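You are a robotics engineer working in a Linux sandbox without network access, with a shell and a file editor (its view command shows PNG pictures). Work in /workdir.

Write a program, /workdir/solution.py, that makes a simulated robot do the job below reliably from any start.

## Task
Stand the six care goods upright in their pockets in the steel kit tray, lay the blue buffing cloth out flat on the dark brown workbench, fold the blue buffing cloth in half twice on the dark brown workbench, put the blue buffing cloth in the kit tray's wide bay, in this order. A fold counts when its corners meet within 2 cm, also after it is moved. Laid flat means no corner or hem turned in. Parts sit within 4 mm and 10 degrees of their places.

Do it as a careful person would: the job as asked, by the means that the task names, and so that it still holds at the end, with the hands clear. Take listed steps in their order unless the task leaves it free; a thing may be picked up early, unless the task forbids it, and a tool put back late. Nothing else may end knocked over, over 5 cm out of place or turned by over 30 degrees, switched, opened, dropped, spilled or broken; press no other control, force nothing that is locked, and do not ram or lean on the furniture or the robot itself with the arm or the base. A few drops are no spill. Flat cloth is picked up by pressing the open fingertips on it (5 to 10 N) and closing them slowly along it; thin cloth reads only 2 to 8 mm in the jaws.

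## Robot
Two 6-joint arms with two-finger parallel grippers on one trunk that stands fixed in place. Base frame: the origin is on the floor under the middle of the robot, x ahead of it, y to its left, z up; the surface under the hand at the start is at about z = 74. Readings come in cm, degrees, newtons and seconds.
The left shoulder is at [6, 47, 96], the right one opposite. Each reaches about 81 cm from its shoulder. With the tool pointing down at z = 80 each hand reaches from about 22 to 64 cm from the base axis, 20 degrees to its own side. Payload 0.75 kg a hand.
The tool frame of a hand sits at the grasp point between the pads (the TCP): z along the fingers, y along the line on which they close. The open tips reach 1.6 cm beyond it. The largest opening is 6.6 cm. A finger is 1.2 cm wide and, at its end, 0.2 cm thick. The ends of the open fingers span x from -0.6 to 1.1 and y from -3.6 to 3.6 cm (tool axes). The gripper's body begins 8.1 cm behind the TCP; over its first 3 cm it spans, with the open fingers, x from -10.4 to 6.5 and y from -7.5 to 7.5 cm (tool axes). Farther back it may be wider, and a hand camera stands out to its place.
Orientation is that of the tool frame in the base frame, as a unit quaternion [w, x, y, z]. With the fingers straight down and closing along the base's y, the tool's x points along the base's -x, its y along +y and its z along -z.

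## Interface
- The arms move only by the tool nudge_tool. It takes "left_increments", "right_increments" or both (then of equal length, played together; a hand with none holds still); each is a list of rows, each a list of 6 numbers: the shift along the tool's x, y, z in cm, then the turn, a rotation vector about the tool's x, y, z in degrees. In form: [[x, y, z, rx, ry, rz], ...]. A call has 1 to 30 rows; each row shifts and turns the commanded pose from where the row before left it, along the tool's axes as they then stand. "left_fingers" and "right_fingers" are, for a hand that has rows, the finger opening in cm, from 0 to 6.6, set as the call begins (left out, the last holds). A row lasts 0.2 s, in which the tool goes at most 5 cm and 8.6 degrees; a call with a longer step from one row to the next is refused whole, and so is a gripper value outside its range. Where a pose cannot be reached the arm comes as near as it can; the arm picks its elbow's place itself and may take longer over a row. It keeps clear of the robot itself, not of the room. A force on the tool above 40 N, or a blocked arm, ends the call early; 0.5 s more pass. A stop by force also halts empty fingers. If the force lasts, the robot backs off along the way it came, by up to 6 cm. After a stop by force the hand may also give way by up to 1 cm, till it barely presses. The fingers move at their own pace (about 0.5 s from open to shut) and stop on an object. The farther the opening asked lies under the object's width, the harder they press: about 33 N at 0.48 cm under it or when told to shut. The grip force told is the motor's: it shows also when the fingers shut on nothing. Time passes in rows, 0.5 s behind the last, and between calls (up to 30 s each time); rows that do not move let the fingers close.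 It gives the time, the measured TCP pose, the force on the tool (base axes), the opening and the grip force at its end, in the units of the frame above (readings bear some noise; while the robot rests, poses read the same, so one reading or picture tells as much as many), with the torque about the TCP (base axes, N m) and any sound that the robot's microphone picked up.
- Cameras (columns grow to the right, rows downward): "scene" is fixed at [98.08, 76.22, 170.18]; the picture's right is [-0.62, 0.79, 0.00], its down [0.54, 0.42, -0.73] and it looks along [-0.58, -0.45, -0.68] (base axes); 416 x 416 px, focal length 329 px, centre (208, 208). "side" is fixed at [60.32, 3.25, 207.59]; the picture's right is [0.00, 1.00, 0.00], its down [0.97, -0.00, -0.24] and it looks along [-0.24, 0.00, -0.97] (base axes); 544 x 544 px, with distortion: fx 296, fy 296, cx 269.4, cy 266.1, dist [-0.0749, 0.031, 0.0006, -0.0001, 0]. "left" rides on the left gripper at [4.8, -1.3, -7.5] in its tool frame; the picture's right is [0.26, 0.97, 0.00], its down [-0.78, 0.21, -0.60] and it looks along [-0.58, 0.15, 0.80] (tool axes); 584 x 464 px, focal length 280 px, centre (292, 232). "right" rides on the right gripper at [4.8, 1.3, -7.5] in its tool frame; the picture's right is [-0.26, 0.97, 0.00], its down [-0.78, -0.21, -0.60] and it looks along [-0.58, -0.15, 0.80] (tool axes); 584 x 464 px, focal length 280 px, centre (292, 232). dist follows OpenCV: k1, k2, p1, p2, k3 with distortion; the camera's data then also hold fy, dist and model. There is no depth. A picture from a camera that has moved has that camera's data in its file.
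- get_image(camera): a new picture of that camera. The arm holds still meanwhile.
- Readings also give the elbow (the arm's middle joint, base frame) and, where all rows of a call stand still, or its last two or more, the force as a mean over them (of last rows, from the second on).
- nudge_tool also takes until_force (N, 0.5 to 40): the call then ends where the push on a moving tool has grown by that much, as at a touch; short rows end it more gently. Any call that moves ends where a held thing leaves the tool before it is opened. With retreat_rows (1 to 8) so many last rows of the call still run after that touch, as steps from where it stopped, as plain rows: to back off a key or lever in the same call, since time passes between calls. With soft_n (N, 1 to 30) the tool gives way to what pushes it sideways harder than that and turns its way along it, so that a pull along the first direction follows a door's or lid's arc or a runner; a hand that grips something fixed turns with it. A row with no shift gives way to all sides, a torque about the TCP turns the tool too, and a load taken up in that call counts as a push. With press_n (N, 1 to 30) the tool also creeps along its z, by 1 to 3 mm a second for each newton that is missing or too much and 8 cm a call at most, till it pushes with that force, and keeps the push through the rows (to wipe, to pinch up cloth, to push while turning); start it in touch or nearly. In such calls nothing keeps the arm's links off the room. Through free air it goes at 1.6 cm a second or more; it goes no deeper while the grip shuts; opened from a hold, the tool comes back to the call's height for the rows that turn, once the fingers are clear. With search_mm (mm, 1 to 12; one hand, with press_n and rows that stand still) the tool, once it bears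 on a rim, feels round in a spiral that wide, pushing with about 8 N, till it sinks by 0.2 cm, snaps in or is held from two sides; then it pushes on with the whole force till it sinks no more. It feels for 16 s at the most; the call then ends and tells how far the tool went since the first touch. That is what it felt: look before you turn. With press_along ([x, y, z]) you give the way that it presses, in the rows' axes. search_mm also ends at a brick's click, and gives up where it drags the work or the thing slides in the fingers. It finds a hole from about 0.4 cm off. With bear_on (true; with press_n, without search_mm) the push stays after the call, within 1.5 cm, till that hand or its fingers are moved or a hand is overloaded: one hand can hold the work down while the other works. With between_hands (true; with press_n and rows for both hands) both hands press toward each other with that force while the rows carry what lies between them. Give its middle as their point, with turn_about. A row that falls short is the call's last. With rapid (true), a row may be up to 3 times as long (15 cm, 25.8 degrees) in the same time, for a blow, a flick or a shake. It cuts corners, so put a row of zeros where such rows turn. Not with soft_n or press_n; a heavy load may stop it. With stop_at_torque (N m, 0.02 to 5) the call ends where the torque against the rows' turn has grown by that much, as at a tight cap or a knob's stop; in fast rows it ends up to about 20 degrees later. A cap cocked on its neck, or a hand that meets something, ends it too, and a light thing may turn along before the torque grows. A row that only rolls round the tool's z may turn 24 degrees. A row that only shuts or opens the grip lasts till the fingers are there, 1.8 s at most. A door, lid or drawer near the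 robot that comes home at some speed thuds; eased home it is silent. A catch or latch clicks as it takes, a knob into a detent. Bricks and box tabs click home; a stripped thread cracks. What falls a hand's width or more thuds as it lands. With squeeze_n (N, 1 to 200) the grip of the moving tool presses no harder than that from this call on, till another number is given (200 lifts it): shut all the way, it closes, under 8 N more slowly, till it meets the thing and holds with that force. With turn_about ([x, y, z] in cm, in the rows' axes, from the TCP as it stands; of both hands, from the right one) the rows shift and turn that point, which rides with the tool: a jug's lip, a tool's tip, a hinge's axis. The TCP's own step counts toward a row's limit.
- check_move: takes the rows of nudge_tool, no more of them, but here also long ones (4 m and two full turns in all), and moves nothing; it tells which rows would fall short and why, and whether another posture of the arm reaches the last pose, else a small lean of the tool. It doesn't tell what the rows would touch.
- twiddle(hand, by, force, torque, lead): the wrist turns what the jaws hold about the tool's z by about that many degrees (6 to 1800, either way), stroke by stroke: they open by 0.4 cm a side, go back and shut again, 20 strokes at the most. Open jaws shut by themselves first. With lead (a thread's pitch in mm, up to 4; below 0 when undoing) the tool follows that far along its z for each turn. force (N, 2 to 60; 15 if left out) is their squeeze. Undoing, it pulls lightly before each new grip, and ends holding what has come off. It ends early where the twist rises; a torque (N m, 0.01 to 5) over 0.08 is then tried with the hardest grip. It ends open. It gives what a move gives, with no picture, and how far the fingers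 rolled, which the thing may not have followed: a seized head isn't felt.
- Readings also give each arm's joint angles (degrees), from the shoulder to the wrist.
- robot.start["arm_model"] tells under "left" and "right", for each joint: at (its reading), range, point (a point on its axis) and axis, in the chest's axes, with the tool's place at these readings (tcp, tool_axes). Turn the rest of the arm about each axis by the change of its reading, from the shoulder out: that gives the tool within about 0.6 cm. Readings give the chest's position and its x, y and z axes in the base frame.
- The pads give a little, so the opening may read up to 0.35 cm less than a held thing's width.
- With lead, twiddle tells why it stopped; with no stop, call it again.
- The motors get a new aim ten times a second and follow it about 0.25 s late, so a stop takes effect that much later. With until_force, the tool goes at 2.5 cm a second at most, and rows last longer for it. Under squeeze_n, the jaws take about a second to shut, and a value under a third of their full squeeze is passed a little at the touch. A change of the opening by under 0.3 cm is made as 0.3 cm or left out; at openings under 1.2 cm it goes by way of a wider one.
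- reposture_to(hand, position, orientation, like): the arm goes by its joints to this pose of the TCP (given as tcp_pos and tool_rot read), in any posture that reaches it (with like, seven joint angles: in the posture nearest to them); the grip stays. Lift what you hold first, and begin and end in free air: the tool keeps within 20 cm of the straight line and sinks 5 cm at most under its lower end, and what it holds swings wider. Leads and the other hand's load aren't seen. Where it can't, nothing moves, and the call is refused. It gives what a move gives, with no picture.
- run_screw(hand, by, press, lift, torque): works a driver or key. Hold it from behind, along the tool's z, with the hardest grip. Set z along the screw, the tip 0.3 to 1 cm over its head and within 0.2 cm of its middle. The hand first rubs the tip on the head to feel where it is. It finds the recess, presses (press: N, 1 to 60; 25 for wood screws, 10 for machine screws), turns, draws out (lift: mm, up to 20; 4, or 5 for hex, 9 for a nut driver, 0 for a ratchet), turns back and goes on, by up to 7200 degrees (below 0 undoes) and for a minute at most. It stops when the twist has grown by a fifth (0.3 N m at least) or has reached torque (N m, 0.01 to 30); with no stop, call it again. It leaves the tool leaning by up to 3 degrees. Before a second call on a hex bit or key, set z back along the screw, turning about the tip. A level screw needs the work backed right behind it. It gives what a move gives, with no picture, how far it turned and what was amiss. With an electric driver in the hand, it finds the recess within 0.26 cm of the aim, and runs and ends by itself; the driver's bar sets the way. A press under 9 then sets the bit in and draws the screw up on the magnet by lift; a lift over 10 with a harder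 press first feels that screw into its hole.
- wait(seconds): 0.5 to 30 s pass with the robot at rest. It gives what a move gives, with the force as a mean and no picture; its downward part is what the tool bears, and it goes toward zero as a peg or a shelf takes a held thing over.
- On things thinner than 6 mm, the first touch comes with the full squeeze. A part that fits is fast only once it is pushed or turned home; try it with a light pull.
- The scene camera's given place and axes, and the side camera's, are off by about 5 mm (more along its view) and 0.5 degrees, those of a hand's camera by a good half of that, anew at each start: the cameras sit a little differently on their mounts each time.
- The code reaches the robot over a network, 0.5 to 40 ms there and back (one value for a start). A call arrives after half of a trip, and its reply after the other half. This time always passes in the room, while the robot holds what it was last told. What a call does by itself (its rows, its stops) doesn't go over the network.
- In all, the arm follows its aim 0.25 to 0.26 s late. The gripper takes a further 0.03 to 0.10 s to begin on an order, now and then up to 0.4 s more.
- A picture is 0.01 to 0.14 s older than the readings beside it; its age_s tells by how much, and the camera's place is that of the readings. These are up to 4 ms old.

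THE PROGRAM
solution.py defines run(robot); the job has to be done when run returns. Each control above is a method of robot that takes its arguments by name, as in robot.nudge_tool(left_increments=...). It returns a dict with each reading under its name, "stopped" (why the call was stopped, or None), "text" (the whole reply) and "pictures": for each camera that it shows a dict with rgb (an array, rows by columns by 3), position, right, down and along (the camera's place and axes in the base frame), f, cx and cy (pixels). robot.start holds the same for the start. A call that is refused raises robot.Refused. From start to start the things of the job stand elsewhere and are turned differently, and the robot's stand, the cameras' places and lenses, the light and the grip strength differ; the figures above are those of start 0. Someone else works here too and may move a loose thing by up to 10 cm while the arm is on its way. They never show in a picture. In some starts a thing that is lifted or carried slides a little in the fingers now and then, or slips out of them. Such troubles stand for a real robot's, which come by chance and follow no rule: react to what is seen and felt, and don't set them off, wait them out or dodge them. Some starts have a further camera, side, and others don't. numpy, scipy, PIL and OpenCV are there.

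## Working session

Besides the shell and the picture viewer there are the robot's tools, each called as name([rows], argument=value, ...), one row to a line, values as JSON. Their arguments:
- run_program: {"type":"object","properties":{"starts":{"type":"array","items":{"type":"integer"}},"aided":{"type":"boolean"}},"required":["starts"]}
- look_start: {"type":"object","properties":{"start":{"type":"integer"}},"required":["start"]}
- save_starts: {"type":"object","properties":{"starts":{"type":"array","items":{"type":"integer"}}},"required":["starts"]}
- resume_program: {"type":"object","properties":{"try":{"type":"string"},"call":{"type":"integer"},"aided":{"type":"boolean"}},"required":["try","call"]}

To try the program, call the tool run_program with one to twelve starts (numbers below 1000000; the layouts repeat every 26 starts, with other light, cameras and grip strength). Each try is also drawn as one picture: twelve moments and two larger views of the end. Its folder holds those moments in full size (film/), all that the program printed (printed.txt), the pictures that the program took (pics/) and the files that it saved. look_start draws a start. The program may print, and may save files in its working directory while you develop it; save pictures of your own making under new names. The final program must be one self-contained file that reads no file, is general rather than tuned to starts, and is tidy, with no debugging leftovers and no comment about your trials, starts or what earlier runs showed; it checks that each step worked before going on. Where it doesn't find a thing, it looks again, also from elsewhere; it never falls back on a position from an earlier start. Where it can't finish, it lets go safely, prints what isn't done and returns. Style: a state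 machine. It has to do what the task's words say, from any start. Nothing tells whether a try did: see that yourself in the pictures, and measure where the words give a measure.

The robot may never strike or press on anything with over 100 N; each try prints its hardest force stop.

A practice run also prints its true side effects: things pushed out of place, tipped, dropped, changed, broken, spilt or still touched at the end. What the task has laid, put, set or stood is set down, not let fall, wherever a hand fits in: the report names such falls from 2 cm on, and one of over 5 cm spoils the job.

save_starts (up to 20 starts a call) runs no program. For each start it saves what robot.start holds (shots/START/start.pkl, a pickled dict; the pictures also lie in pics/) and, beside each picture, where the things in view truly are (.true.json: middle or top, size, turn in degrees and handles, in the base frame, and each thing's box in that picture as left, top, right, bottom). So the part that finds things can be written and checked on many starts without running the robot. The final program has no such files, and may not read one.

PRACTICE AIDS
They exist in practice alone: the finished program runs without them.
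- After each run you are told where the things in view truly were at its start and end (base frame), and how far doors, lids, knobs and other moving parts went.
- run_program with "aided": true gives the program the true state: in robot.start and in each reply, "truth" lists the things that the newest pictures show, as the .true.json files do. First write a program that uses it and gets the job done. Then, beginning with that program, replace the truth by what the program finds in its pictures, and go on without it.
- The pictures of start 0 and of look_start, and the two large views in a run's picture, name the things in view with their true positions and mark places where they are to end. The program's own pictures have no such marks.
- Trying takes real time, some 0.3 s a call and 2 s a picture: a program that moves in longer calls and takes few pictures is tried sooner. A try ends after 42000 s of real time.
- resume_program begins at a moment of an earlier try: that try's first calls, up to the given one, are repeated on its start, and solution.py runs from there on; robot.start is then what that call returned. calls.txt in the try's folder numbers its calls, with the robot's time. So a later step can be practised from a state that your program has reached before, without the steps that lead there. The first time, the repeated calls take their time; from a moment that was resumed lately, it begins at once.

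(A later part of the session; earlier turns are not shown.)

```bash
cd /workdir; cat src/i_lay.py; cat src/g_sheet.py
```

```text
# ---------------------------------------------------------------- where and how to lay the cloth

def slant(arm, points, ahead=None):
    """Roughly the sine of the lean with which a hand reaches points on the bench, leaning outward or along `ahead`."""
    reach = points[..., :2] - arm.shoulder[:2]
    distance = np.linalg.norm(reach, axis=-1)
    along = distance if ahead is None else np.abs((reach * ahead[..., :2]).sum(-1))
    spare = 55.0 ** 2 - distance ** 2 + along ** 2
    return np.maximum(along - np.sqrt(np.abs(spare)) * np.sign(spare), 0) / 21.6


def over(values, limit):
    return np.maximum(values - limit, 0)


class Berths:
    """The places and headings at which a shape might be laid on the bench, each with its cost.

    In a berth's frame y runs along the shape, to the left, and the hands lay it along x, moving the `way` given by a sign."""

    def __init__(self, world, depth, length, hang):
        grid = np.meshgrid(np.arange(28, 62, 1.5), np.arange(-40, 36, 1.5), np.arange(-36, 37, 6.0), (1, -1), (7.5, 4.0))
        self.x, self.y, self.yaw, self.way, self.drag = (values.ravel() for values in grid)
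        self.world, self.depth, self.hang = world, depth, hang
        self.ahead = np.column_stack([np.cos(np.radians(self.yaw)), np.sin(np.radians(self.yaw))])
        self.left = self.ahead[:, ::-1] * (-1, 1)
        self.end = self.way * (depth / 2 - 0.8)
        self.start = self.end - self.way * (hang + self.drag)
        self.cost = (self.yaw / 40) ** 2 + (7.5 - self.drag) / 3
        across = np.linspace(-length / 2, length / 2, 9)
        room = np.min([on_chart(world.room, self.at(x, y)) for x in np.linspace(-depth / 2, depth / 2, 5) for y in across], 0)
        self.cost += 0.4 * over(3.5, room) ** 2 + 1e3 * (room < 0.8)
        self.keep_clear([self.start], across, 2.0)
        for place in world.cramped:
            self.cost += 2 * np.exp(-(np.hypot(self.x - place[0], self.y - place[1]) / 4) ** 2)

    def at(self, x, y):
        return np.column_stack([self.x, self.y]) + self.ahead * np.reshape(x, (-1, 1)) + self.left * np.reshape(y, (-1, 1))

    def keep_clear(self, xs, ys, margin):
        """Charge for points that come near to what stands on the bench."""
        gap = np.min([on_chart(self.world.to_any, self.at(x, y)) for x in xs for y in ys], 0)
        self.cost += 0.5 * over(margin + 1.5, gap) ** 2 + 1e3 * (gap < margin - 1.5)

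    def mind_bin(self, x, y):
        """Charge for a hand at a point whose body may come near to the bin."""
        self.cost += 0.25 * over(12.5, on_chart(self.world.to_bin, self.at(x, y))) ** 2

    def reach(self, arm, x, y, weight, ahead=None):
        """The cost of a hand's coming to a point."""
        points = self.at(x, y)
        sine = slant(arm, points, ahead)
        return weight * sine ** 2 + 100 * over(sine, 0.72) + over(25.5, points[:, 0]) * min(weight, 4) / 4

    def carried_by(self, arms, span, weight):
        for arm in arms:
            y = arm.sign * span / 2
            self.cost += self.reach(arm, self.start, y, 1.0) + self.reach(arm, self.end, y, weight)
            self.mind_bin(self.end, y)

    def best(self, cost=0.0, count=14):
        """The cheapest berths that differ from each other."""
        cost = self.cost + cost
        for _ in range(count):
            i = cost.argmin()
            if cost[i] > 200:
                return
            frame = Pose(vec(self.x[i], self.y[i], BENCH), about_z(self.yaw[i]))
            yield Lay(frame, self.way[i], self.start[i], self.end[i], self.hang, cost[i])
            near = np.hypot(self.x - self.x[i], self.y - self.y[i]) + np.abs(self.yaw - self.yaw[i]) / 4 < 2.9
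            cost = np.where(near & (self.way == self.way[i]), np.inf, cost)


class Lay(collections.namedtuple("Lay", "frame way start end hang cost")):
    """The hanging cloth is lowered along a slope, so that its lower edge lands first and trails."""

    SHARES = (0.1, 0.25, 0.5, 0.75, 0.9, 1.0)

    def station(self, carry, x, height, span):
        spin = wrap(heading(self.frame.R[:, 1]) - heading(carry.line)) if len(carry.arms) > 1 else 0.0
        return vec(*self.frame.apply((x, 0, height)), spin, span)

    def lifting(self, carry, span):
        start = self.station(carry, self.start, self.hang + 3, span)
        between = carry.station + (start - carry.station) * vec(0.25, 0.25, 0.7, 0.25, 0.0)
        return [carry.station + vec(0, 0, 4, 0, 0), between, start]

    def lowering(self, carry, span, slack=0.0):
        return [self.station(carry, self.start + share * (self.end - self.start), 1.2 + (self.hang - 1.2) * (1 - share ** 1.3),
                             span - slack * over(share, 0.75) * 4) for share in self.SHARES]


def pinches_near(world, sheet, arm, place, hem):
    """The pinches near a place on the outline that have both fingertips on the cloth, with their costs, the best first.

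    Fingers that close along the `hem` leave the least of it to turn over."""
    centres = place + box_points(*[np.arange(-7, 7, 0.25)] * 2, (0,))
    distances, found = np.linalg.norm(centres - place, axis=1), []
    for askew in np.arange(-90, 90, 22.5):
        closing = about_z(askew) @ hem
        inside = np.min([on_chart(sheet.depth, centres + side * closing) for side in (-SPREAD / 2, 0, SPREAD / 2)], 0)
        far = distances + 100 * (inside < 0.85)
        for facing in (90, -90):
            pinch = Pinch(arm, centres[far.argmin()], heading(closing) + facing)
            found.append((pinch.cost(world) + far.min() / 2 + abs(askew) / 60, pinch))
    return sorted([entry for entry in found if entry[0] < 50], key=lambda entry: entry[0])


def pinch_pairs(options, count=5):
    """The best pairs of pinches, from two lists with costs, at which the arms keep clear of each other."""
    pairs = sorted(itertools.product(*options), key=lambda pair: pair[0][0] + pair[1][0])
    apart = lambda a, b: min(arms_apart({a.arm: first, b.arm: second}) for first, second in
                             ((a.joints, b.joints), (a.lookout_joints, b.joints), (a.joints, b.lookout_joints)))
    return itertools.islice(((a, b) for (_, a), (_, b) in pairs if apart(a, b) > 2.5), count)


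def long_hems(sheet):
    """Pairs of the outline's tips that may end a long hem that lies on top, with how doubtful each is, the likeliest first."""
    angle = lambda a, b: np.degrees(np.arccos(np.clip(a @ b, -1, 1)))
    found = []
    for a, b in itertools.combinations(sheet.tips(), 2):
        flaws = [min(abs(angle(*tip.legs) - 90) / 30, 1) + min(over(1.35, tip.bulge) / 0.5, 1)
                 + min(min(angle(leg, unit(other.place - tip.place)) for leg in tip.legs) / 30, 1) for tip, other in ((a, b), (b, a))]
        shortfall = LENGTH - norm(a.place - b.place)
        doubt = 0.6 * sum(flaws) + min(flaws) + max((shortfall / 4.5) ** 2, -shortfall) + 6 * (1 - sheet.alignment(a.place, b.place))
        found.append((doubt, a.place, b.place))
    return sorted(found, key=lambda entry: entry[0])


def far_ends(sheet):
    """The two points of the outline that are the farthest apart."""
    distances = spatial.distance.cdist(sheet.outline, sheet.outline)
    return [sheet.outline[i] for i in np.unravel_index(distances.argmax(), distances.shape)]


Spreading = collections.namedtuple("Spreading", "ends carry lay least most")


def plan_spreading(world, arms, sheet, ends, is_hem):
    """How to take the cloth at two ends, stretch it and lay it down again, or None.

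    Held by a long hem it then lies flat; held by a diagonal, its other two corners show."""
    left, right = arms
    berths = Berths(world, WIDTH, LENGTH, 28.0) if is_hem else Berths(world, 23.5, 47.0, 22.0)
    berths.carried_by(arms, 33.0 if is_hem else 40.0, 3.0)
    if is_hem:
        berths.cost += sum(berths.reach(arm, 0, arm.sign * 17.4, 6.0, berths.left) for arm in arms)
        berths.mind_bin(0, -17.4)
    else:
        berths.cost += np.min([berths.reach(arm, -berths.way * 9.5, arm.sign * 5, 4.0) for arm in arms], 0)
    for ends in sorted((ends, ends[::-1]), key=lambda pair: sum(norm(end - arm.shoulder) ** 2 for end, arm in zip(pair, arms))):
        hem = unit(ends[0] - ends[1])
        leading = np.sign((ends[0] - sheet.outline.mean(0)) @ np.cross(hem, UP))
        for pinches in pinch_pairs([pinches_near(world, sheet, arm, end, hem) for arm, end in zip(arms, ends)]):
            carry = Carry(pinches)
            least, most = (carry.station[4] - 3.0, LENGTH - 2) if is_hem else (max(carry.station[4] - 3.0, 26.0), 45.0)
            for lay in berths.best(2.0 * is_hem * (berths.way != leading), 8):
                if all(carry.passable(world, lay.lifting(carry, least) + lay.lowering(carry, span)) for span in (least, most)):
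                    return Spreading(ends, carry, lay, least, most)
    return None


def plan_pulling(world, arms, sheet, places):
    """How one hand can take the cloth near one of the places and draw it out long across the bench, or None."""
    berths = Berths(world, 30.0, 22.0, 33.0)
    for place in places:
        for arm in sorted(arms, key=lambda arm: norm(place - arm.shoulder)):
            cost = berths.reach(arm, berths.start, 0, 1.0) + berths.reach(arm, berths.end, 0, 3.0) + np.abs(berths.y + 8) / 8
            for _, pinch in pinches_near(world, sheet, arm, place, unit(sheet.outline.mean(0) - place))[:3]:
                carry = Carry([pinch])
                for lay in berths.best(cost, 4):
                    if carry.passable(world, high_lifting(carry, lay) + lay.lowering(carry, 0)):
                        return Spreading([place], carry, lay, 0, 0)
    return None


def high_lifting(carry, lay):
    """Stations that lift the cloth straight up before they take it anywhere."""
    start = lay.station(carry, lay.start, lay.hang + 3, 0)
    return [carry.station + vec(0, 0, lay.hang + 6, 0, 0), start + vec(0, 0, 5, 0, 0), start]


def face_grips(world, arm, corner, inward, side, inset):
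    """The face grips at a corner that a hand has reach and room for, each with its joints when it has shut."""
    for askew, facing in itertools.product((0, 10, -10, 20, -20, 30, -30), (90 * arm.sign, -90 * arm.sign)):
        grip = FaceGrip(arm, corner, inward, side, inset, facing, askew)
        joints = grip.joints_when_shut(world)
        if joints is not None:
            yield grip, joints


def folding_over(grip, corner):
    """The poses that take a strip's gripped end over, in an arc, onto the corner at its other end."""
    along = unit(corner - grip.corner)
    side = unit(grip.side - along * (grip.side @ along))
    half = norm(corner - grip.corner) / 2
    crease, radius = corner - grip.inset * side - half * along, half - 3.4
    poses = [grip.pose(crease + radius * (np.sin(angle) * UP - np.cos(angle) * along) + 0.3 * UP + 0.6 * min(angle / 2.3, 1) * side,
                       np.clip(118 - np.degrees(angle), -33, 45)) for angle in np.radians(np.linspace(35, 160, 11))]
    landing = crease + (radius - 0.35) * along + 0.6 * side
    return poses + [grip.pose(landing - 0.2 * along + 3 * UP, -33), grip.pose(landing + 1.4 * UP, -33)]


def leaving(grip, tool, outward):
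    """The poses in which the opened fingers leave a hem that they have laid down."""
    tip = tool.apply(FINGERTIP)
    return [tool.shifted(1.2 * UP + 3.5 * outward), reaching(grip.arm, tip + 9 * UP + 4 * outward, tool.R)]


def plan_second_fold(world, arm, corners, side, inset=7.0):
    """The grip and the poses with which the right hand folds a strip from one open corner onto the other, or None."""
    for grip, joints in face_grips(world, arm, corners[0], unit(corners[1] - corners[0]), side, inset):
        poses = folding_over(grip, corners[1])
        if abs(grip.askew) <= 10 and passage(world, joints, [[pose] for pose in poses + leaving(grip, poses[-1], grip.inward)]):
            return grip
    return None


def plan_first_fold(world, arms, sheet):
    """How to take the flat cloth by the middles of its short hems and lay it down as a strip, or None."""
    left, right = arms
    frame = sheet.rectangle()[0]
    middles = [(sheet.corner(1, arm.sign)[0] + sheet.corner(-1, arm.sign)[0]) / 2 for arm in arms]
    options = [[(pinch.cost(world), pinch) for facing in (-90, 90)
                for pinch in [Pinch(arm, middle - 2 * arm.sign * frame.R[:, 1], heading(frame.R[:, 0]) + facing * arm.sign, 25.0)]
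                if np.isfinite(pinch.cost(world))] for arm, middle in zip(arms, middles)]
    berths = Berths(world, WIDTH / 2, LENGTH, 14.5)
    berths.carried_by(arms, LENGTH - 4, 6.0)
    end, hem = LENGTH / 2, -berths.way * WIDTH / 4
    wrist = lambda arm, x, y: np.linalg.norm(berths.at(x, y) - arm.shoulder[:2], axis=1)
    berths.cost += 0.15 * over(wrist(right, 0, end + 8.5), 55.5) ** 2 + 0.15 * over(wrist(right, 0, -end - 17), 53) ** 2
    berths.cost += 0.05 * over(wrist(left, hem * 0.3, end + 13), 52) ** 2 + berths.reach(left, hem * 0.3, end - 1.4, 3.0, berths.left)
    berths.cost += 1.5 * (berths.way < 0) + 3 * (berths.drag < 7)
    for sign, offset in ((1, 0.3 * hem), (-1, 0 * hem)):
        berths.keep_clear([offset + x for x in (-6.5, 2, 10.4)], (sign * (end + 10), sign * (end + 15.5)), 1.5)
    for pinches in pinch_pairs(options):
        carry = Carry(pinches)
        for lay in berths.best(count=20):
            side = -lay.way * lay.frame.R[:, 0]
            corners = [lay.frame.apply((0, y, 0)) + side * WIDTH / 4 for y in (-end, end)]
            span = carry.station[4]
            if carry.passable(world, lay.lifting(carry, span) + lay.lowering(carry, span)) \
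                    and plan_second_fold(world, right, corners, side) \
                    and any(face_grips(world, left, corners[1], -lay.frame.R[:, 1], side, 5.0)):
                return middles, carry, lay
    return None


def stowing(world, grip, size, way):
    """The poses that carry the folded cloth from its grip to above the tray's bay, and those that lay it in."""
    along = way * world.tray.R[:, 1]
    spin = wrap(heading(along) - heading(grip.inward))
    side = about_z(spin) @ grip.side
    end = world.tray.apply((BAY, 0, FLOOR)) - (size[1] / 2 - 3.0) * along + (size[0] / 2 - grip.inset - 0.8) * side
    run = 17 * unit(along - 0.25 * side)
    hang, high = size[1] - 1.4, grip.hem - 2 * grip.inward + 29 * UP
    carrying = [grip.pose(grip.hem + 5 * UP, 50), grip.pose(high - 15 * UP, 45), grip.pose(high, 35)]
    carrying += [grip.pose(high + share * flat(end + run - high), 35 * (1 - share), share * spin) for share in np.linspace(0, 1, 7)[1:]]
    laying = [grip.pose(end + run + (hang + 2) * UP, 0, spin)]
    laying += [grip.pose(end + (1 - share) * run + (1.5 + (hang - 1.5) * (1 - share ** 1.3)) * UP, 0, spin) for share in Lay.SHARES]
    return carrying, laying, [grip.pose(end - 1.5 * along + 3.5 * UP, 0, spin), grip.pose(end - 2 * along + 12 * UP, 0, spin)]


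def plan_stowing_cloth(world, arm, corner, inward, side, size, inset):
    """The grip with which the left hand takes the folded cloth and the way that it lies in the bay, or None."""
    for grip, joints in face_grips(world, arm, corner, inward, side, inset):
        for way in sorted((1, -1), key=lambda way: -way * world.tray.R[:, 1] @ inward):
            if passage(world, joints, [[pose] for pose in sum(stowing(world, grip, size, way), [])]):
                return grip, way
    return None


# ---------------------------------------------------------------- seeing the cloth

LENGTH, WIDTH = 38.8, 29.3
CLOTH_POINTS = BENCH_CHART.points(BENCH + 0.2)


def flat(point):
    return vec(point[0], point[1], 0.0)


def on_bench(point):
    return vec(point[0], point[1], BENCH)


def disk(radius):
    size = 2 * int(round(radius / BENCH_CHART.cell)) + 1
    return cv2.getStructuringElement(cv2.MORPH_ELLIPSE, (size, size))


def sharpness(view, points, steepest=0.68):
    """How well a view shows points on the bench: 0 where it does not, or only at a slant."""
    distance = np.linalg.norm(points - view.pose.p, axis=-1)
    steep = (view.pose.p[2] - points[..., 2]) / distance
    return np.where(view.shows(view.project(points)) & (steep > steepest), steep ** 3 / distance, 0)


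def cloth_chart(view):
    """How much each cell of the bench's chart looks like the cloth, blue or white amid blue, in a view."""
    tint = view.tint - view.bench_tint.astype(np.float32)
    blueness = tint[..., 1] - tint[..., 0]
    blue_or_white = np.clip(np.minimum((blueness + 0.3 * tint[..., 2] - 0.42) / 0.3, (blueness - 0.12) / 0.1) + 0.5, 0, 1)
    pixels = view.project(CLOTH_POINTS)
    blue = cv2.morphologyEx((sample(view.likeness("blue"), pixels) > 0.5).astype(np.uint8), cv2.MORPH_OPEN, disk(0.2))
    return sample(blue_or_white, pixels) * cv2.dilate(blue, disk(1.4))


def weave_chart(view):
    """For each cell, a complex number whose angle is four times the heading of the cloth's white lines there."""
    blueness = cv2.GaussianBlur(sample(view.tint[..., 1] - view.tint[..., 0], view.project(CLOTH_POINTS)), (0, 0), 1.2)
    slope = np.gradient(blueness, axis=1) + 1j * np.gradient(blueness, axis=0)
    return ndimage.uniform_filter(slope ** 4 / (np.abs(slope) ** 2 + 1e-9), 7)


Tip = collections.namedtuple("Tip", "place legs bulge")


class Sheet:
    """The cloth as views of the bench show it, each place taken from the view that shows it best."""

    def __init__(self, world):
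        self.bench = world.surface()
        self.likeness, self.sharpness = np.zeros((2, *BENCH_CHART.shape), np.float32)
        self.mask, self.weave = np.zeros(BENCH_CHART.shape, np.uint8), np.zeros(BENCH_CHART.shape, complex)
        self.area, self.outline, self.depth = 0.0, None, None

    def add(self, view):
        likeness, shown = cloth_chart(view), sharpness(view, CLOTH_POINTS)
        better = shown > self.sharpness
        self.likeness[better], self.sharpness[better] = likeness[better], shown[better]
        self.weave[better] = weave_chart(view)[better]
        mask = cv2.morphologyEx((cv2.GaussianBlur(self.likeness, (0, 0), 0.7) > 0.5).astype(np.uint8), cv2.MORPH_OPEN, disk(0.4))
        pieces, count = ndimage.label(mask)
        sizes = ndimage.sum(self.bench, pieces, range(1, count + 1)) * BENCH_CHART.cell ** 2
        if count and sizes.max() > 8:
            self.mask = ndimage.binary_fill_holes(pieces == 1 + sizes.argmax()).astype(np.uint8)
            contour = cv2.findContours(self.mask, cv2.RETR_EXTERNAL, cv2.CHAIN_APPROX_NONE)[0][0][:, 0]
            self.outline = np.column_stack([BENCH_CHART.places(contour), np.full(len(contour), BENCH)])
            self.area = self.mask.sum() * BENCH_CHART.cell ** 2
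            self.depth = distance_chart(self.mask == 0) - distance_chart(self.mask == 1)

    def unseen(self):
        """Points to which the cloth may go on beyond what the views show."""
        return CLOTH_POINTS[(cv2.dilate(self.mask, disk(1.0)) > 0) & (self.sharpness == 0)]

    def rectangle(self):
        """The least rectangle round the cloth: a frame with y along its long side, toward the left, and its size."""
        (x, y), size, angle = cv2.minAreaRect(self.outline[:, :2].astype(np.float32))
        return Pose(vec(x, y, BENCH), about_z(wrap(angle + 90 * (size[0] > size[1]), 180))), np.sort(size)

    def corner(self, far, left):
        """Where the cloth's edges meet at a corner of its rectangle, given by signs, and how far it stays from there."""
        frame, size = self.rectangle()
        points = frame.local(self.outline)[:, :2] * (far, left)
        gaps = np.linalg.norm(points - size / 2, axis=1)
        corner = np.percentile(points[gaps < gaps.min() + 4.5], 85, axis=0)
        return frame.apply(np.append(corner * (far, left), 0)), np.linalg.norm(points - corner, axis=1).min()

    def strays(self, size):
        """How far at the most the outline strays from a rectangle of that size: by its corners' places, and by cuts and dents."""
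        signs = np.array([(1, 1), (1, -1), (-1, -1), (-1, 1)])
        corners, cuts = zip(*[self.corner(*sign) for sign in signs])
        seen, ideal = (points @ (1, 1j) for points in (np.array(corners)[:, :2], signs * size / 2))
        fitted = seen.mean() + ideal * np.exp(1j * np.angle(np.vdot(ideal, seen - seen.mean())))
        dents = -on_chart(self.depth, np.linspace(corners, np.roll(corners, 1, axis=0), 60))
        return np.abs(seen - fitted).max(), max(*cuts, dents.max())

    def tips(self):
        """The outline's convex corners, each with the directions of its two legs."""
        ring = np.vstack([self.outline, self.outline[:1]])
        run = np.append(0, np.cumsum(np.linalg.norm(np.diff(ring, axis=0), axis=1)))
        steps = np.arange(0, run[-1], 0.2)
        at = lambda shift: np.column_stack([np.interp(steps + shift, run, ring[:, i], period=run[-1]) for i in range(3)])
        bulge = on_chart(self.depth, (at(-2.5) + at(2.5)) / 2) > 0
        bulge = bulge * np.linalg.norm((at(-2.5) + at(2.5)) / 2 - at(0), axis=1)
        found = np.flatnonzero((bulge == ndimage.maximum_filter1d(bulge, 21, mode="wrap")) & (bulge > 0.6))
        places, legs = at(0), [at(5 * side) - at(side) for side in (-1, 1)]
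        return [Tip(places[i], [unit(leg[i]) for leg in legs], bulge[i]) for i in found]

    def alignment(self, start, end):
        """How well the white lines on the cloth's side of a line follow it, from -1 to 1: they do along a hem that lies on top."""
        inward = unit(np.cross(end - start, UP))
        inward *= np.sign(inward @ (self.outline.mean(0) - start))
        points = np.linspace(start, end, 160)[:, None] + np.arange(0, 6, 0.25)[:, None] * inward
        weave = (on_chart(self.weave, points) * (on_chart(self.depth, points) > 1.2)).reshape(4, -1)
        return np.mean((weave.sum(1) * np.exp(-4j * np.radians(heading(end - start)))).real / (np.abs(weave).sum(1) + 1e-3))

    def offset(self, view, point, radius):
        """How far from where it was charted a closer view shows the cloth round a point, or None if it differs."""
        likeness, shown = cloth_chart(view), sharpness(view, CLOTH_POINTS, 0.4)
        column, row = np.round(BENCH_CHART.cells(point)).astype(int)
        half, reach = int(radius / BENCH_CHART.cell), 20
        around = lambda chart, size: cv2.getRectSubPix(np.float32(chart), (2 * size + 1,) * 2, (float(column), float(row)))
        weight = around(shown > 0, half) * disk(half * BENCH_CHART.cell)
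        misfit = cv2.matchTemplate(around(self.likeness, half + reach), around(likeness, half), cv2.TM_SQDIFF, mask=weight)
        shifts = np.stack(np.meshgrid(*[np.arange(-reach, reach + 1)] * 2), -1) * BENCH_CHART.cell
        misfit = misfit * BENCH_CHART.cell ** 2 + 0.3 * np.linalg.norm(shifts, axis=2)
        share = np.exp((misfit.min() - misfit) / 0.3)
        shift = (shifts * share[..., None]).sum((0, 1)) / share.sum()
        cloth = (around(likeness, half) * weight).sum() * BENCH_CHART.cell ** 2
        P('  offset', -shift, 'misfit %.1f cloth %.0f' % (misfit.min(), cloth))
        return flat(-shift) if misfit.min() < 2 + radius and norm(shift) < 3.6 and cloth > 6 else None
```

```bash
cd /workdir; cat src/dev3.py; cat src/c_arm.py
```

```text
import pickle, time
LOG=[]; OUT=open('out.txt','w'); T0=time.time(); WHY=collections.Counter()
np.set_printoptions(linewidth=200,suppress=True,precision=2,legacy='1.25')
class Spy:
    def __init__(s,r): s.r=r; s.start=r.start; s.Refused=r.Refused; s.clock=r.start.get('clock',0); s.truth=r.start.get('truth'); s.n=0; s.last=r.start; s.aided='truth' in r.start; SPY.append(s)
    def __getattr__(s,name):
        def call(**k):
            try: r=getattr(s.r,name)(**k)
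            except s.Refused as e: P('REFUSED',name,str(e)[:200]); s.n+=1; raise
            s.n+=1; s.clock=r.get('clock',s.clock); s.truth=r.get('truth',s.truth); s.aided|='truth' in r
            if 'clock' in r: s.last=r
            extra={k:v for k,v in r.items() if k not in ('text','pictures','truth','stopped','clock','chest position','chest axes') and not k.startswith(('left_','right_')) and 'joints allow' not in k}
            if extra and name!='get_image': P('EXTRA',name,str(extra)[:400])
            if r.get('stopped'): P('STOPPED',name,r['stopped'])
            return r
        return call
SPY=[]; JOBS=[]; GAUGE=[np.zeros(3)]
def P(*a): print('[%d %.0fs]'%(SPY[0].n,SPY[0].clock),*a,file=OUT,flush=True)
def true(name): return [t for t in (SPY[0].truth or []) if name in t['name']]
def CLOTH(tag,grip=None):
    if not SPY[0].aided: return
    cams=JOBS[0].body.fixed_cameras
    if grip is not None: JOBS[0].body.look(grip.arm); LOG[-1]['tag']=tag; cams=[None]+cams
    for cam in cams:
        if cam: SPY[0].get_image(camera=cam)
        if true('blue'): break
    else: return P('TRUE',tag,'not seen')
    t=true('blue')[0]; tr=true('steel kit tray')
    if tr: GAUGE[0]=flat(JOBS[0].world.tray.p-tr[0]['centre'])
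    c=np.array(t['own_corners'])+GAUGE[0]; d=np.sort(spatial.distance.pdist(c)); h=np.sort(spatial.distance.pdist(c[:,:2]))
    TRUTH[:]=[d,t]
    if grip is None: P('TRUE',tag,'open',t['lies_open'],'top',t['top_z'],(c-BENCH*UP).round(1).tolist(),'gaps',d.round(1),'level %.1f'%h[-1])
    else: P('TRUE',tag,'in',((c-grip.hem)@grip.inward).round(1),'side',((c-grip.hem)@grip.side).round(1),'z',(c[:,2]-BENCH).round(1),'top',t['top_z'],'max %.1f'%d[-1])
VIEWS=[]; TRUTH=[]; LIMIT=1350
def EXTRA(job,point):
    a=job.left; qs=list(itertools.islice(a.viewpoints(point,(26,30,34),87),30))
    for q in qs[::max(len(qs)//3,1)][:3]: job.body.travel(a,q,fingers=OPEN); job.body.look(a); LOG[-1]['tag']='bay'
_decide=ClothJob.decide
def decide(s):
    r=_decide(s)
    if not SPY[0].aided or not TRUTH: return r
    d,t=TRUTH; P('VERDICT',r.__name__)
    if r.__name__=='fold_again' and d[1]>2.3: P('GATE strip'); s.done=[]; r=s.spread
    if r.__name__=='stow' and d[-1]>2.6: P('GATE quarter'); s.done=[]; r=s.pull
    return r if SPY[0].clock<LIMIT or r.__name__ in('fold_again','stow') else None
ClothJob.decide=decide
_add=Sheet.add
def add(s,v):
    if not s.sharpness.any(): VIEWS.clear()
    VIEWS.append(v); _add(s,v)
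Sheet.add=add
def SHOW(job):
    sheet=job.sheet; im=np.zeros(BENCH_CHART.shape+(3,),np.uint8); best=np.zeros(BENCH_CHART.shape)
    for v in VIEWS:
        s=sharpness(v,CLOTH_POINTS); b=s>best; im[b]=sample(v.rgb,v.project(CLOTH_POINTS))[b]; best[b]=s[b]
    im=(255*(im/255.)**0.7).astype(np.uint8)
    for t in sheet.tips(): cv2.circle(im,tuple(np.round(BENCH_CHART.cells(t.place)).astype(int).tolist()),4,(255,0,0),1)
    im=cv2.getRectSubPix(im,(260,300),tuple(map(float,BENCH_CHART.cells(sheet.outline.mean(0))))).transpose(1,0,2)[::-1,::-1]
    cv2.imwrite('sheet_%04d.jpg'%SPY[0].n,np.ascontiguousarray(im[:,:,::-1])); P('  views',len(VIEWS))
_look=Body.look
def look(self,arm):
    v=_look(self,arm); v.n=SPY[0].n
    LOG.append(dict(n=SPY[0].n,side=arm.side,q=arm.q.copy(),pose=(v.pose.p,v.pose.R),mount=(arm.mount.p,arm.mount.R),opening=arm.opening,truth=SPY[0].truth,errors=arm.errors.copy(),tint=v.bench_tint))
    return v
Body.look=look
def dump(**k): pickle.dump(dict(log=LOG,start={a:b for a,b in SPY[0].start.items() if a!='pictures'},**k),open('log.pkl','wb'))
def bare_view(v):
    for k in ('smooth','shade','tint','tint_bounds','rgb'): v.__dict__.pop(k,None)
    v.likenesses={}; return v
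class Saver(pickle.Pickler):
    def persistent_id(s,o):
        if isinstance(o,type) and globals().get(o.__name__) is o and o.__module__==Pose.__module__: return ('cls',o.__name__)
        if isinstance(o,Spy): return ('robot',)
        if isinstance(o,Kind): return ('kind',o.name)
        if isinstance(o,np.ndarray) and o.shape[:2]==(464,584) and o.dtype==np.float32: return ('none',)
class Loader(pickle.Unpickler):
    def persistent_load(s,p): return None if p[0]=='none' else globals()[p[1]] if p[0]=='cls' else SPY[0] if p[0]=='robot' else KINDS[p[1]]
def mark(r): return [r['clock']]+list(r['left_tcp_pos'])+list(r['right_tcp_pos'])
def keep(job,state):
    import gzip
    with gzip.open('ck_%d.pkz'%SPY[0].n,'wb',1) as f:
        pickle.dump(dict(n=SPY[0].n,mark=mark(SPY[0].last),state=state),f); Saver(f).dump(job)
    P('KEPT',state)
def opener(f):
    import gzip
    return gzip.open(f,'rb') if f.endswith('z') else open(f,'rb')
def revive():
    import glob
    m=np.array(mark(SPY[0].start)); best=[]
    for f in glob.glob('/workdir/runs/*/ck_*.pk?'):
        h=pickle.load(opener(f)); d=np.abs(np.array(h['mark'])-m); best.append((d[0]*0.05+d[1:].sum(),f))
    d,f=min(best,key=lambda b:(round(b[0],2),[-ord(c) for c in b[1]]))
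    with opener(f) as fh: h=pickle.load(fh); job=Loader(fh).load()
    (job.world.__dict__).setdefault('cramped',[]); SPY[0].n=h['n']; P('REVIVED',f,'%.2f'%d,h['state']); job.body.note(SPY[0].start)
    if d>1.0:
        for arm in job.body.arms: job.body.synchronise(arm)
    return job,h['state']
KEEP={'chart_bench','fold_once','fold_again','stow','spread'}
def drive(job,state):
    while state:
        if state.__name__ in KEEP: keep(job,state.__name__)
        WHY.clear(); t=time.time()
        try: state=state()
        except Trouble as trouble: state=job.recover(state,trouble)
        if WHY: P('  why',dict(WHY))
Machine.run=drive
def variant():
    L=open('/workdir/variants.txt').read().strip().split('\n'); open('/workdir/variants.txt','w').write('\n'.join(L[1:]+L[:1])); P('VARIANT',L[0]); return eval('dict(%s)'%L[0])
def main(robot):
    if robot.start['clock']<1:
        job=Job(robot); JOBS.append(job); job.run(job.wake); state='finish'
    else:
        job,state=revive(); JOBS.append(job)
    if isinstance(job,Job):
        job=ClothJob(job); state='chart_bench'
    job.run(getattr(job,state)); job.job.finish(); P('END',job.done,dict(job.attempts))
def run(robot):
    robot=Spy(robot)
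    try: main(robot)
    except Exception:
        import traceback; P(traceback.format_exc()); print('EXC')
    P('real',time.time()-T0)
    dump()


# ---------------------------------------------------------------- arms

class Trouble(Exception):
    """A step did not go as planned; the job looks again and decides anew."""


class Slip(Trouble):
    """A call ended early: what was held left the hand, or the hand met something."""


def box_points(xs, ys, zs):
    return np.array([(x, y, z) for x in xs for y in ys for z in zs], float)


def finger_points(side, opening):
    """Corners of one finger in the tool frame."""
    sections = ((TIP, -0.25, 0.95, 0.0, 0.2), (-3.1, -1.85, 1.9, 0.3, 2.2), (-5.9, -2.8, 2.7, 0.3, 2.4))
    return np.vstack([box_points((x0, x1), (side * (opening / 2 + y0), side * (opening / 2 + y1)), (z,))
                      for z, x0, x1, y0, y1 in sections])


GRIPPER = np.vstack([finger_points(-1, OPEN), finger_points(1, OPEN),
                     box_points((-10.4, 6.5), (-7.5, 7.5), (-8.1, -11.1))])


def finger_edges(opening):
    """Points on the fingertips' outline as the hand's camera sees it: points, tangents, outward directions."""
    rows = []
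    for side in (-1, 1):
        y = opening / 2 + 0.013
        for start, along, length, outward in (
                (vec(0.855, side * y, TIP), vec(-1, 0, 0), 1.015, vec(0, -side, 0)),
                (vec(-0.16, side * y, TIP), vec(-0.341, side * 0.089, -1), 4.5, vec(0, -side, 0)),
                (vec(0.855, side * (y + 0.153), TIP), vec(0.202, side * 0.427, -1), 3.5, vec(1, 0, 0))):
            rows += [(start + along * length * share, unit(along), outward) for share in np.linspace(0.15, 0.85, 14)]
    return [np.array(column) for column in zip(*rows)]


class Arm:
    """One arm: where it is read, where it truly is, and what to command to bring it somewhere.

    `errors` are the calibrated faults of the chain from the base to the camera: six joint offsets,
    the last link's shift and turn, and the base's shift and tilt."""

    ERROR_SPREAD = vec(1.2, 0.8, 0.5, 3, 3, 3, 0.3, 0.3, 0.4, 0.35, 0.35, 0.35, 0.9, 0.9, 0.4, 0.7, 0.7)
    JOINT_MARGIN = vec(5, 0.7, 5, 5, 5, 5)
    JOINT_PLAY = vec(0.08, 0.08, 0.08, 0.2, 0.25, 0.3)

    def __init__(self, side, start):
        self.side = side
        self.sign = 1 if side == "left" else -1
        chest = Pose(start["chest position"], Rotation.from_matrix(np.array(start["chest axes"]).T).as_matrix())
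        self.model = Kinematics(start["arm_model"][side], chest)
        self.shoulder = self.model.shoulder
        self.note(start)
        self.given_mount = self.read.inverse() @ View(start["pictures"][side]).pose
        self.mount = self.given_mount
        self.errors = np.zeros(len(self.ERROR_SPREAD))
        self.command, self.aim, self.goal = self.read, self.q.copy(), self.q.copy()
        self.drift = np.zeros(6)
        self.give = np.column_stack([(0, 0.16, 0.19, 0.5, 0.5, 0), (0.24, 0.55, 0.45, 0.17, 0.15, 0.23)])
        self.give_doubt = [np.diag(vec(sag, 0.15) ** 2) for sag in (0.01, 0.04, 0.04, 0.3, 0.3, 0.01)]

    def note(self, reply):
        self.read = Pose(reply[self.side + "_tcp_pos"], from_quaternion(reply[self.side + "_tool_rot"]))
        joints = np.array(reply[self.side + "_joint angles"])[self.model.used]
        finer = self.model.inverse(self.read, joints)
        self.q = finer if finer is not None and np.abs(finer - joints).max() < 0.5 else joints
        self.force = np.array(reply[self.side + "_wrist_force"], float)
        self.opening = reply[self.side + "_opening"]
        self.grip = reply[self.side + "_gripper_force"]

    # true poses

    def base_fault(self, errors):
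        tilt = turn([errors[15], errors[16], 0.0])
        return Pose(errors[12:15] + self.shoulder - tilt @ self.shoulder, tilt)

    def camera_at(self, q, errors=None):
        """The camera's true pose at joint readings q, and its twist for a unit of each error."""
        errors = self.errors if errors is None else errors
        tool, points, axes = self.model.chain(q + errors[:6])
        camera = tool @ self.given_mount.moved(errors[6:12])
        spin = lambda axes, about: np.vstack([np.radians(np.cross(axes, camera.p - about)).T, axes.T])
        slide = lambda axes: np.vstack([axes.T, np.zeros((3, 3))])
        slope = np.hstack([spin(axes, points), slide(tool.R.T), spin(tool.R.T, camera.p),
                           slide(np.eye(3)), spin(np.eye(3)[:2], self.shoulder)])
        return self.base_fault(errors) @ camera, slope

    def last_link(self):
        return self.given_mount.moved(self.errors[6:12]) @ self.mount.inverse()

    def tool_at(self, q):
        return self.base_fault(self.errors) @ self.model.forward(q + self.errors[:6]) @ self.last_link()

    @property
    def tool(self):
        return self.tool_at(self.q)

    def joints_for(self, pose, seed=None):
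        """Joint readings at which the tool truly stands at `pose`, or None if that is out of easy reach."""
        plain = self.base_fault(self.errors).inverse() @ pose @ self.last_link().inverse()
        q = self.model.solve(plain, (self.goal if seed is None else seed) + self.errors[:6])
        if q is None:
            return None
        q = q - self.errors[:6]
        low, high = self.model.limits.T + np.outer((1, -1), self.JOINT_MARGIN)
        easy = (q > low).all() and (q < high).all() and q[2] > 18 and q[4] > 8 and abs(q[3]) < 110
        return q if easy else None

    def viewpoints(self, point, distances, clear=85.0):
        """Joints at which the camera looks at a point from behind the fingers, the nearest and steepest first."""
        outward = heading(point - self.shoulder)
        for distance, yaw, lean in itertools.product(distances, (0, -50, 50, -100, 100), (0, 12, 24, -15)):
            R = pointing_down(outward + yaw, lean)
            tool = Pose(point - R @ self.mount.apply(distance * unit((0, -0.28, 1))), R)
            q = self.joints_for(tool, np.zeros(6))
            if q is not None and tool.apply(GRIPPER)[:, 2].min() > clear and tool.p[0] > 22:
                yield q

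    # sag and friction

    def loads(self, q):
        """Rough gravity torque on each joint."""
        tool, points, axes = self.model.chain(q)
        masses = ((0.8, (points[1] + points[2]) / 2, 1), (0.6, (points[2] + points[4]) / 2, 2),
                  (0.9, points[4] + (tool.p - points[4]) * 0.42 - tool.R[:, 0], 5))
        torque = np.zeros(6)
        for mass, centre, last in masses:
            lever = np.cross(centre - points[:last + 1], UP)
            torque[:last + 1] -= 0.0981 * mass * (lever * axes[:last + 1]).sum(1)
        return torque

    def aim_for(self, q, drift):
        """Joint command that brings the joints to q, when they last moved the way of `drift` (-1 to 1)."""
        return q - self.give[:, 0] * self.loads(q) + self.give[:, 1] * drift

    def learn_give(self, moved):
        """Refine sag and friction from where the joints came to rest in free air."""
        loads = self.loads(self.q)
        for i in np.flatnonzero(moved & (np.abs(self.drift) > 0.95)):
            feature = vec(loads[i], -self.drift[i])
            doubt = self.give_doubt[i]
            gain = doubt @ feature / (feature @ doubt @ feature + 0.25 ** 2)
            self.give[i] += gain * np.clip(self.q[i] - self.aim[i] - self.give[i] @ feature, -0.8, 0.8)
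            self.give_doubt[i] = doubt - np.outer(gain, feature @ doubt)

    def row_to(self, aim):
        """The row that takes the command to the joint aim."""
        pose = self.model.forward(aim)
        step = self.command.inverse() @ pose
        self.command, self.aim = pose, aim
        return [float(v) for v in (*step.p, *turn_of(step.R))]

    def rows_along(self, joints):
        rows = []
        for q in joints:
            self.drift = np.clip(self.drift + (q - self.goal) / 0.15, -1, 1)
            self.goal = q
            rows.append(self.row_to(self.aim_for(q, self.drift)))
        return rows

    def line(self, poses, step, count=None, seed=None):
        """Joints along straight lines from the present goal through the poses, or None."""
        q = self.goal if seed is None else seed
        here, joints = self.tool_at(q), []
        for pose in poses:
            pieces = count or self.pieces(here, pose, step)
            for share in np.arange(1, pieces + 1) / pieces:
                q, before = self.joints_for(here.toward(pose, share), q), q
                if q is None or np.abs(q - before).max() > 40:
                    return None
                joints.append(q)
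            here = pose
        return joints

    @staticmethod
    def pieces(here, there, step):
        twist = here.twist_to(there)
        return max(1, int(np.ceil(max(norm(twist[:3]) / step, norm(twist[3:]) / min(7.0, 3.5 * step)))))

    def sweep(self, q, seed=None):
        """Joints along a straight line in joint space, in steps that a row allows."""
        start = self.goal if seed is None else seed
        probes = [self.model.forward(start + (q - start) * share) for share in np.linspace(0, 1, 7)]
        count = 6 * max(norm(a.twist_to(b)[:3]) / 3.8 for a, b in zip(probes, probes[1:]))
        count = int(np.ceil(max(count, 6 * max(norm(a.twist_to(b)[3:]) / 7 for a, b in zip(probes, probes[1:])), 1)))
        return [start + (q - start) * share for share in np.arange(1, count + 1) / count]


class Body:
    """The robot: moves of one or both arms, grips and pictures."""

    def __init__(self, robot):
        self.robot = robot
        self.left, self.right = Arm("left", robot.start), Arm("right", robot.start)
        self.arms = (self.left, self.right)
        self.fixed_cameras = [name for name in ("side", "scene") if name in robot.start["pictures"]]
        self.bench_tints = {}

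    def other(self, arm):
        return self.right if arm is self.left else self.left

    def note(self, reply):
        for arm in self.arms:
            arm.note(reply)

    def synchronise(self, arm, lift=0.0):
        """Make the command a known pose again, close to where the arm stands."""
        for rise in (lift, lift + 1.5, lift + 4.0):
            q = arm.model.inverse(arm.read.shifted(rise * UP), arm.q)
            if q is None:
                continue
            aim = arm.aim_for(q, np.zeros(6))
            pose = arm.model.forward(aim)
            like = np.insert(aim, 2, 0.0).tolist()
            try:
                self.note(self.robot.reposture_to(hand=arm.side, position=pose.p.tolist(),
                                                  orientation=to_quaternion(pose.R), like=like))
            except self.robot.Refused:
                continue
            arm.command, arm.aim, arm.goal, arm.drift = pose, aim, q, np.zeros(6)
            return
        arm.goal, arm.drift = arm.q.copy(), np.zeros(6)
        arm.aim = arm.aim_for(arm.q, arm.drift)
        arm.command = arm.model.forward(arm.aim)

    def send(self, rows, fingers=None, **options):
        """Play rows, given for each arm, together; raises Slip if a call ends early."""
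        length = max(len(own) for own in rows.values())
        for first in range(0, length, 30):
            call = dict(options)
            for arm, own in rows.items():
                call[arm.side + "_increments"] = (own + [[0.0] * 6] * (length - len(own)))[first:first + 30]
                if fingers is not None:
                    call[arm.side + "_fingers"] = float(fingers)
            try:
                reply = self.robot.nudge_tool(**call)
                self.note(reply)
                stopped = reply["stopped"] or next((key for key in reply if "out of reach" in key), None)
            except self.robot.Refused as refusal:
                stopped = str(refusal)
            if stopped:
                for arm in rows:
                    self.synchronise(arm, 0.5)
                raise Slip(stopped)

    def follow(self, joints, fingers=None, free=True, **options):
        """Take each arm along its list of joint readings."""
        before = {arm: arm.q for arm in joints}
        self.send({arm: arm.rows_along(path) for arm, path in joints.items()}, fingers, **options)
        if free:
            for arm in joints:
                arm.learn_give(np.abs(arm.q - before[arm]) > 1.5)

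    def move(self, arm, poses, step=3.0, fingers=None, free=True):
        """Take the tool along straight lines through the poses."""
        joints = arm.line(poses, step)
        if joints is None:
            raise Trouble("the %s hand cannot go there" % arm.side)
        self.follow({arm: joints}, fingers, free)

    def move_both(self, poses, step=3.0, fingers=None, free=True):
        """Take several tools along straight lines through their poses, in step with each other."""
        joints = {arm: [arm.goal] for arm in poses}
        for stage in zip(*poses.values()):
            count = max(arm.pieces(arm.tool_at(joints[arm][-1]), pose, step) for arm, pose in zip(poses, stage))
            for arm, pose in zip(poses, stage):
                part = arm.line([pose], step, count, joints[arm][-1])
                if part is None:
                    raise Trouble("the %s hand cannot go there" % arm.side)
                joints[arm] += part
        self.follow({arm: path[1:] for arm, path in joints.items()}, fingers, free)

    def travel(self, arm, q, clear=87.0, fingers=None):
        """Swing the arm by its joints to q, raising it on the way so that the gripper stays above `clear`."""
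        lowest = lambda joints: arm.tool_at(joints).apply(GRIPPER)[:, 2].min()
        clear = min(clear, lowest(arm.goal) - 0.3, lowest(q) - 0.3)
        for raised in (0, 6, 12, 18, 26, 36):
            middle = (arm.goal + q) / 2 - vec(0, raised, 0, 0, 0, 0)
            path = arm.sweep(middle) + arm.sweep(q, middle) if raised else arm.sweep(q)
            if min(lowest(joints) for joints in path) >= clear:
                break
        self.follow({arm: path}, fingers)

    def park(self, arm):
        """Take the hand up and out to its own side."""
        pose = Pose(vec(24, 66 * arm.sign, 106), pointing_down(45 * arm.sign))
        if norm(arm.tool.p - pose.p) > 5:
            self.rise(arm)
            self.travel(arm, arm.joints_for(pose, np.zeros(6)))

    def rise(self, arm, clear=85.0):
        """Lift the hand straight up until the whole gripper is above `clear`."""
        tool = arm.tool_at(arm.goal)
        lacking = clear - tool.apply(GRIPPER)[:, 2].min()
        if lacking > 0.5:
            joints = arm.line([tool.shifted(lacking * UP)], 2.5) or arm.sweep(arm.goal - vec(0, lacking * 1.2, 0, 0, 0, 0))
            self.follow({arm: joints}, free=False)

    def settle(self, arms, tolerance, tries=4):
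        """Work against friction until each tool is within `tolerance` of its goal."""
        for _ in range(tries):
            rows = {}
            for arm in arms:
                miss = arm.goal - arm.q
                if norm(arm.tool.apply([0, 0, 3]) - arm.tool_at(arm.goal).apply([0, 0, 3])) > tolerance:
                    turned = (np.abs(miss) > 0.12) & (miss * arm.drift < 0)
                    wanted = np.where(turned, np.sign(miss), arm.drift)
                    aim = arm.aim + np.clip(miss, -3, 3) * 0.9 + 0.6 * arm.give[:, 1] * (wanted - arm.drift)
                    arm.drift = wanted
                    rows[arm] = [arm.row_to(aim)]
            if not rows:
                return
            self.send(rows)

    def fingers(self, arms, opening, **options):
        """Open or shut the fingers, with the joints eased first so that the jolt does not move them on."""
        for arm in arms:
            arm.drift = np.zeros(6)
        self.send({arm: [arm.row_to(arm.aim_for(arm.goal, arm.drift))] for arm in arms})
        self.set_fingers(arms, opening, **options)

    def set_fingers(self, arms, opening, **options):
        self.send({arm: [[0.0] * 6] for arm in arms}, opening, **options)

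    def wait(self, seconds):
        self.note(self.robot.wait(seconds=seconds))

    def picture(self, camera):
        view = View(self.robot.get_image(camera=camera)["pictures"][camera])
        tints = self.bench_tints.setdefault(camera, [])
        if len(tints) < 12:
            tints += [tint for tint in [view.measure_bench()] if tint is not None]
        if tints:
            view.bench_tint = np.median(tints, axis=0)
        return view

    def look(self, arm):
        """A picture from a hand's camera at its calibrated pose, with the fingers masked."""
        view = self.picture(arm.side)
        view.q = arm.q.copy()
        view.pose = arm.camera_at(arm.q)[0]
        tool = arm.tool
        for side in (-1, 1):
            view.hide(tool.apply(finger_points(side, arm.opening)), 18 if arm.mount is arm.given_mount else 6)
        return view


def fit_mount(arm, views):
    """The camera's true place on the gripper, from the open fingers' outline in several pictures."""
    view = copy.copy(views[0])
    brightest = np.percentile([v.shade for v in views], 80, axis=0).astype(np.float32)
    points, tangents, outward = finger_edges(OPEN)
    fault = np.zeros(6)
    for reach in (24, 14, 8, 4, 3):
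        view.pose = arm.given_mount.moved(fault)
        pixels, normals = view.normals(points, tangents, outward)
        steps, values = profiles(brightest, pixels, normals, reach + 1)
        offsets, found = peaks(steps[1:-1], values[:, 2:] - values[:, :-2], 0.05, 0.4, np.diff(np.exp(values))[:, 1:])
        edges = pixels + offsets[:, None] * normals

        def misses(x):
            seen = view.pixels(arm.given_mount.moved(x).local(points))
            return ((seen - edges) * normals).sum(1)[found] / (reach / 4)

        fault = robust_fit(misses, fault, spread(0.3, 0.3, 0.4, 0.3, 0.3, 0.3))[0]
    return arm.given_mount.moved(fault)
```

```bash
cd /workdir; ls runs/121_start16 | head -60; grep -n "DONE\|END" runs/121_start*/out.txt | cut -c1-200; grep -v "EXTRA\|why" runs/121_start16/out.txt | sed -n '/FOLD1/,$p' | cut -c1-220 | head -80
```

```text
calls.txt
ck_326.pkz
ck_349.pkz
ck_368.pkz
ck_391.pkz
ck_430.pkz
ck_472.pkz
ck_515.pkz
ck_549.pkz
ck_584.pkz
ck_623.pkz
ck_660.pkz
ck_700.pkz
ck_737.pkz
ck_775.pkz
ck_805.pkz
ck_834.pkz
film
film.png
log.pkl
out.txt
pics
printed.txt
sheet_0349.jpg
sheet_0368.jpg
sheet_0391.jpg
sheet_0430.jpg
sheet_0472.jpg
sheet_0515.jpg
sheet_0549.jpg
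sheet_0584.jpg
sheet_0623.jpg
sheet_0660.jpg
sheet_0700.jpg
sheet_0737.jpg
sheet_0775.jpg
sheet_0805.jpg
sheet_0834.jpg
sheet_0865.jpg
solution.py
runs/121_start15/out.txt:1397:[1331 2205s] DONE [1, 2, 3, 0, None, 5]
runs/121_start15/out.txt:1399:[1332 2211s] END [] {'spread': 25, 'trouble': 6}
runs/121_start16/out.txt:413:[865 1426s] DONE [0, 1, 2, 3, 4, 5]
runs/121_start16/out.txt:414:[866 1431s] END [] {'spread': 12, 'pull': 2, 'trouble': 2, 'first fold': 1, 'second fold': 2}
runs/121_start27/out.txt:400:[847 1365s] DONE [0, 1, 2, 4, 3, 5]
runs/121_start27/out.txt:401:[848 1370s] END [] {'spread': 15, 'trouble': 4}
runs/121_start50/out.txt:432:[863 1400s] DONE [0, 1, 2, 3, 4, 5]
runs/121_start50/out.txt:433:[864 1406s] END [] {'spread': 16, 'trouble': 5, 'pull': 2}
[775 1294s] FOLD1 [(array([36.43,  2.81]), -78, 0.0), (array([ 43.54, -31.65]), 102, 0.0)] lay [ 35.5 -23.5] 12 -1 cost 2.2
[777 1299s]   offset [-0.29 -0.6 ] misfit 6.1 cloth 367
[780 1303s]   pressed right lean 0.0 [-0.2 -0.   0.1] F 1.6
[784 1312s]   pinched right 0.26
[786 1318s]   offset [-0.37 -0.8 ] misfit 7.7 cloth 340
[789 1322s]   pressed left lean 0.0 [-0.1  0.2  0.1] F 10.1
[793 1330s]   pinched left 0.26
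[796 1335s] TRUE hang open 0.14 top 92.9 [[43.8, -1.5, 4.6], [47.7, -1.0, 5.3], [52.9, -39.2, 4.2], [52.3, -38.8, 4.6]] gaps [ 0.8  4.  38.1 38.3 38.6 38.8] level 38.8
[805 1353s] TRUE decide open 0.51 top 75.5 [[36.2, -2.4, 0.6], [36.6, -2.8, 1.3], [45.1, -40.9, 0.3], [44.1, -41.1, 0.1]] gaps [ 0.9  1.  39.  39.  39.5 39.5] level 39.5
[805 1353s]   views 2
[805 1353s]   shape [15.03 40.63] [7.45 0.66]
[805 1353s]   shape [15.03 40.63] [0.83 0.66]
[805 1353s] VERDICT fold_again
[805 1353s] KEPT fold_again
[805 1353s] FOLD2 [ 47.33 -40.35] [37.81 -1.22] -90 0 0.0
[807 1355s]   offset [ 0.06 -1.21] misfit 0.6 cloth 20
[809 1358s]   offset [-0.62 -0.6 ] misfit 0.5 cloth 26
[812 1362s]   pressed right lean 0.0 [-0.2 -0.1  0.2] F 7.8
[819 1372s] TRUE arch in [39.4 38.9  0.1  0.2] side [5.7 6.  4.7 3.9] z [0.6 1.3 0.3 0.1] top 75.8 max 39.3
[821 1374s] TRUE in in [39.4 38.9  0.2  0.3] side [5.7 6.  4.8 3.9] z [0.6 1.3 0.6 0.1] top 77.2 max 39.3
[823 1375s] TRUE shut 0.15 in [39.4 38.9  0.2  0.3] side [5.7 6.  5.  4.1] z [0.6 1.3 1.3 0.1] top 77.3 max 39.2
[825 1379s] TROUBLE fold_again the fingers do not hold all the layers
[834 1389s] TRUE decide open 0.51 top 75.3 [[36.4, -2.9, 0.6], [36.8, -3.3, 1.3], [45.0, -41.4, 0.4], [44.3, -41.3, 0.1]] gaps [ 0.8  0.9 38.8 39.  39.2 39.4] level 39.4
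[834 1389s]   views 3
[834 1389s]   shape [15.18 40.54] [7.55 0.66]
[834 1389s]   shape [15.18 40.54] [0.83 0.66]
[834 1389s] VERDICT fold_again
[834 1389s] KEPT fold_again
[834 1389s] FOLD2 [ 46.98 -41.1 ] [38.21 -2.23] -90 0 0.0
[836 1392s]   offset [-0.31 -0.54] misfit 0.6 cloth 23
[838 1395s]   offset [-0.6  -0.33] misfit 0.5 cloth 25
[841 1399s]   pressed right lean 0.0 [-0.1  0.   0.2] F 4.2
[848 1408s] TRUE arch in [39.7 39.1  0.2  0.6] side [5.7 5.9 5.  4.2] z [0.6 1.3 0.2 0.1] top 76.3 max 39.5
[850 1410s] TRUE in in [39.7 39.1  0.5  0.8] side [5.7 5.9 4.7 3.1] z [0.6 1.3 0.1 0.1] top 77.2 max 39.3
[852 1412s] TRUE shut 0.22 in [39.7 39.1  0.6  1.1] side [5.7 5.9 5.2 2.4] z [0.6 1.3 0.1 0.1] top 77.1 max 39.2
[854 1415s] TRUE mid in [39.7 39.1 14.  17.4] side [ 5.7  5.9  1.4 -3. ] z [ 0.6  1.3 14.  10.8] top 92.8 max 29.3
[855 1418s]   end roll -33.59788220933293
[856 1418s] TRUE down in [39.6 39.1 37.2 31.7] side [ 5.6  5.9  5.7 -0. ] z [0.6 1.5 0.6 4.7] top 78.7 max 10.6
[859 1422s] TRUE free in [39.6 39.1 38.9 31.6] side [ 5.6  5.9  5.  -3.9] z [0.6 1.5 2.8 2.3] top 77.9 max 12.6
[865 1426s] TRUE decide open 0.26 top 77.9 [[36.4, -3.1, 0.6], [36.8, -3.5, 1.5], [35.9, -4.0, 2.8], [28.8, -13.0, 2.3]] gaps [ 1.1  1.7  2.4 11.5 12.4 12.6] level 12.5
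[865 1426s]   views 2
[865 1426s]   shape [15.43 20.76] [11.78  1.23]
[865 1426s]   shape [15.43 20.76] [0.65 1.23]
[865 1426s] VERDICT stow
[865 1426s] GATE quarter
[865 1426s] DONE [0, 1, 2, 3, 4, 5]
[866 1431s] END [] {'spread': 12, 'pull': 2, 'trouble': 2, 'first fold': 1, 'second fold': 2}
[866 1431s] real 2506.9850194454193
```

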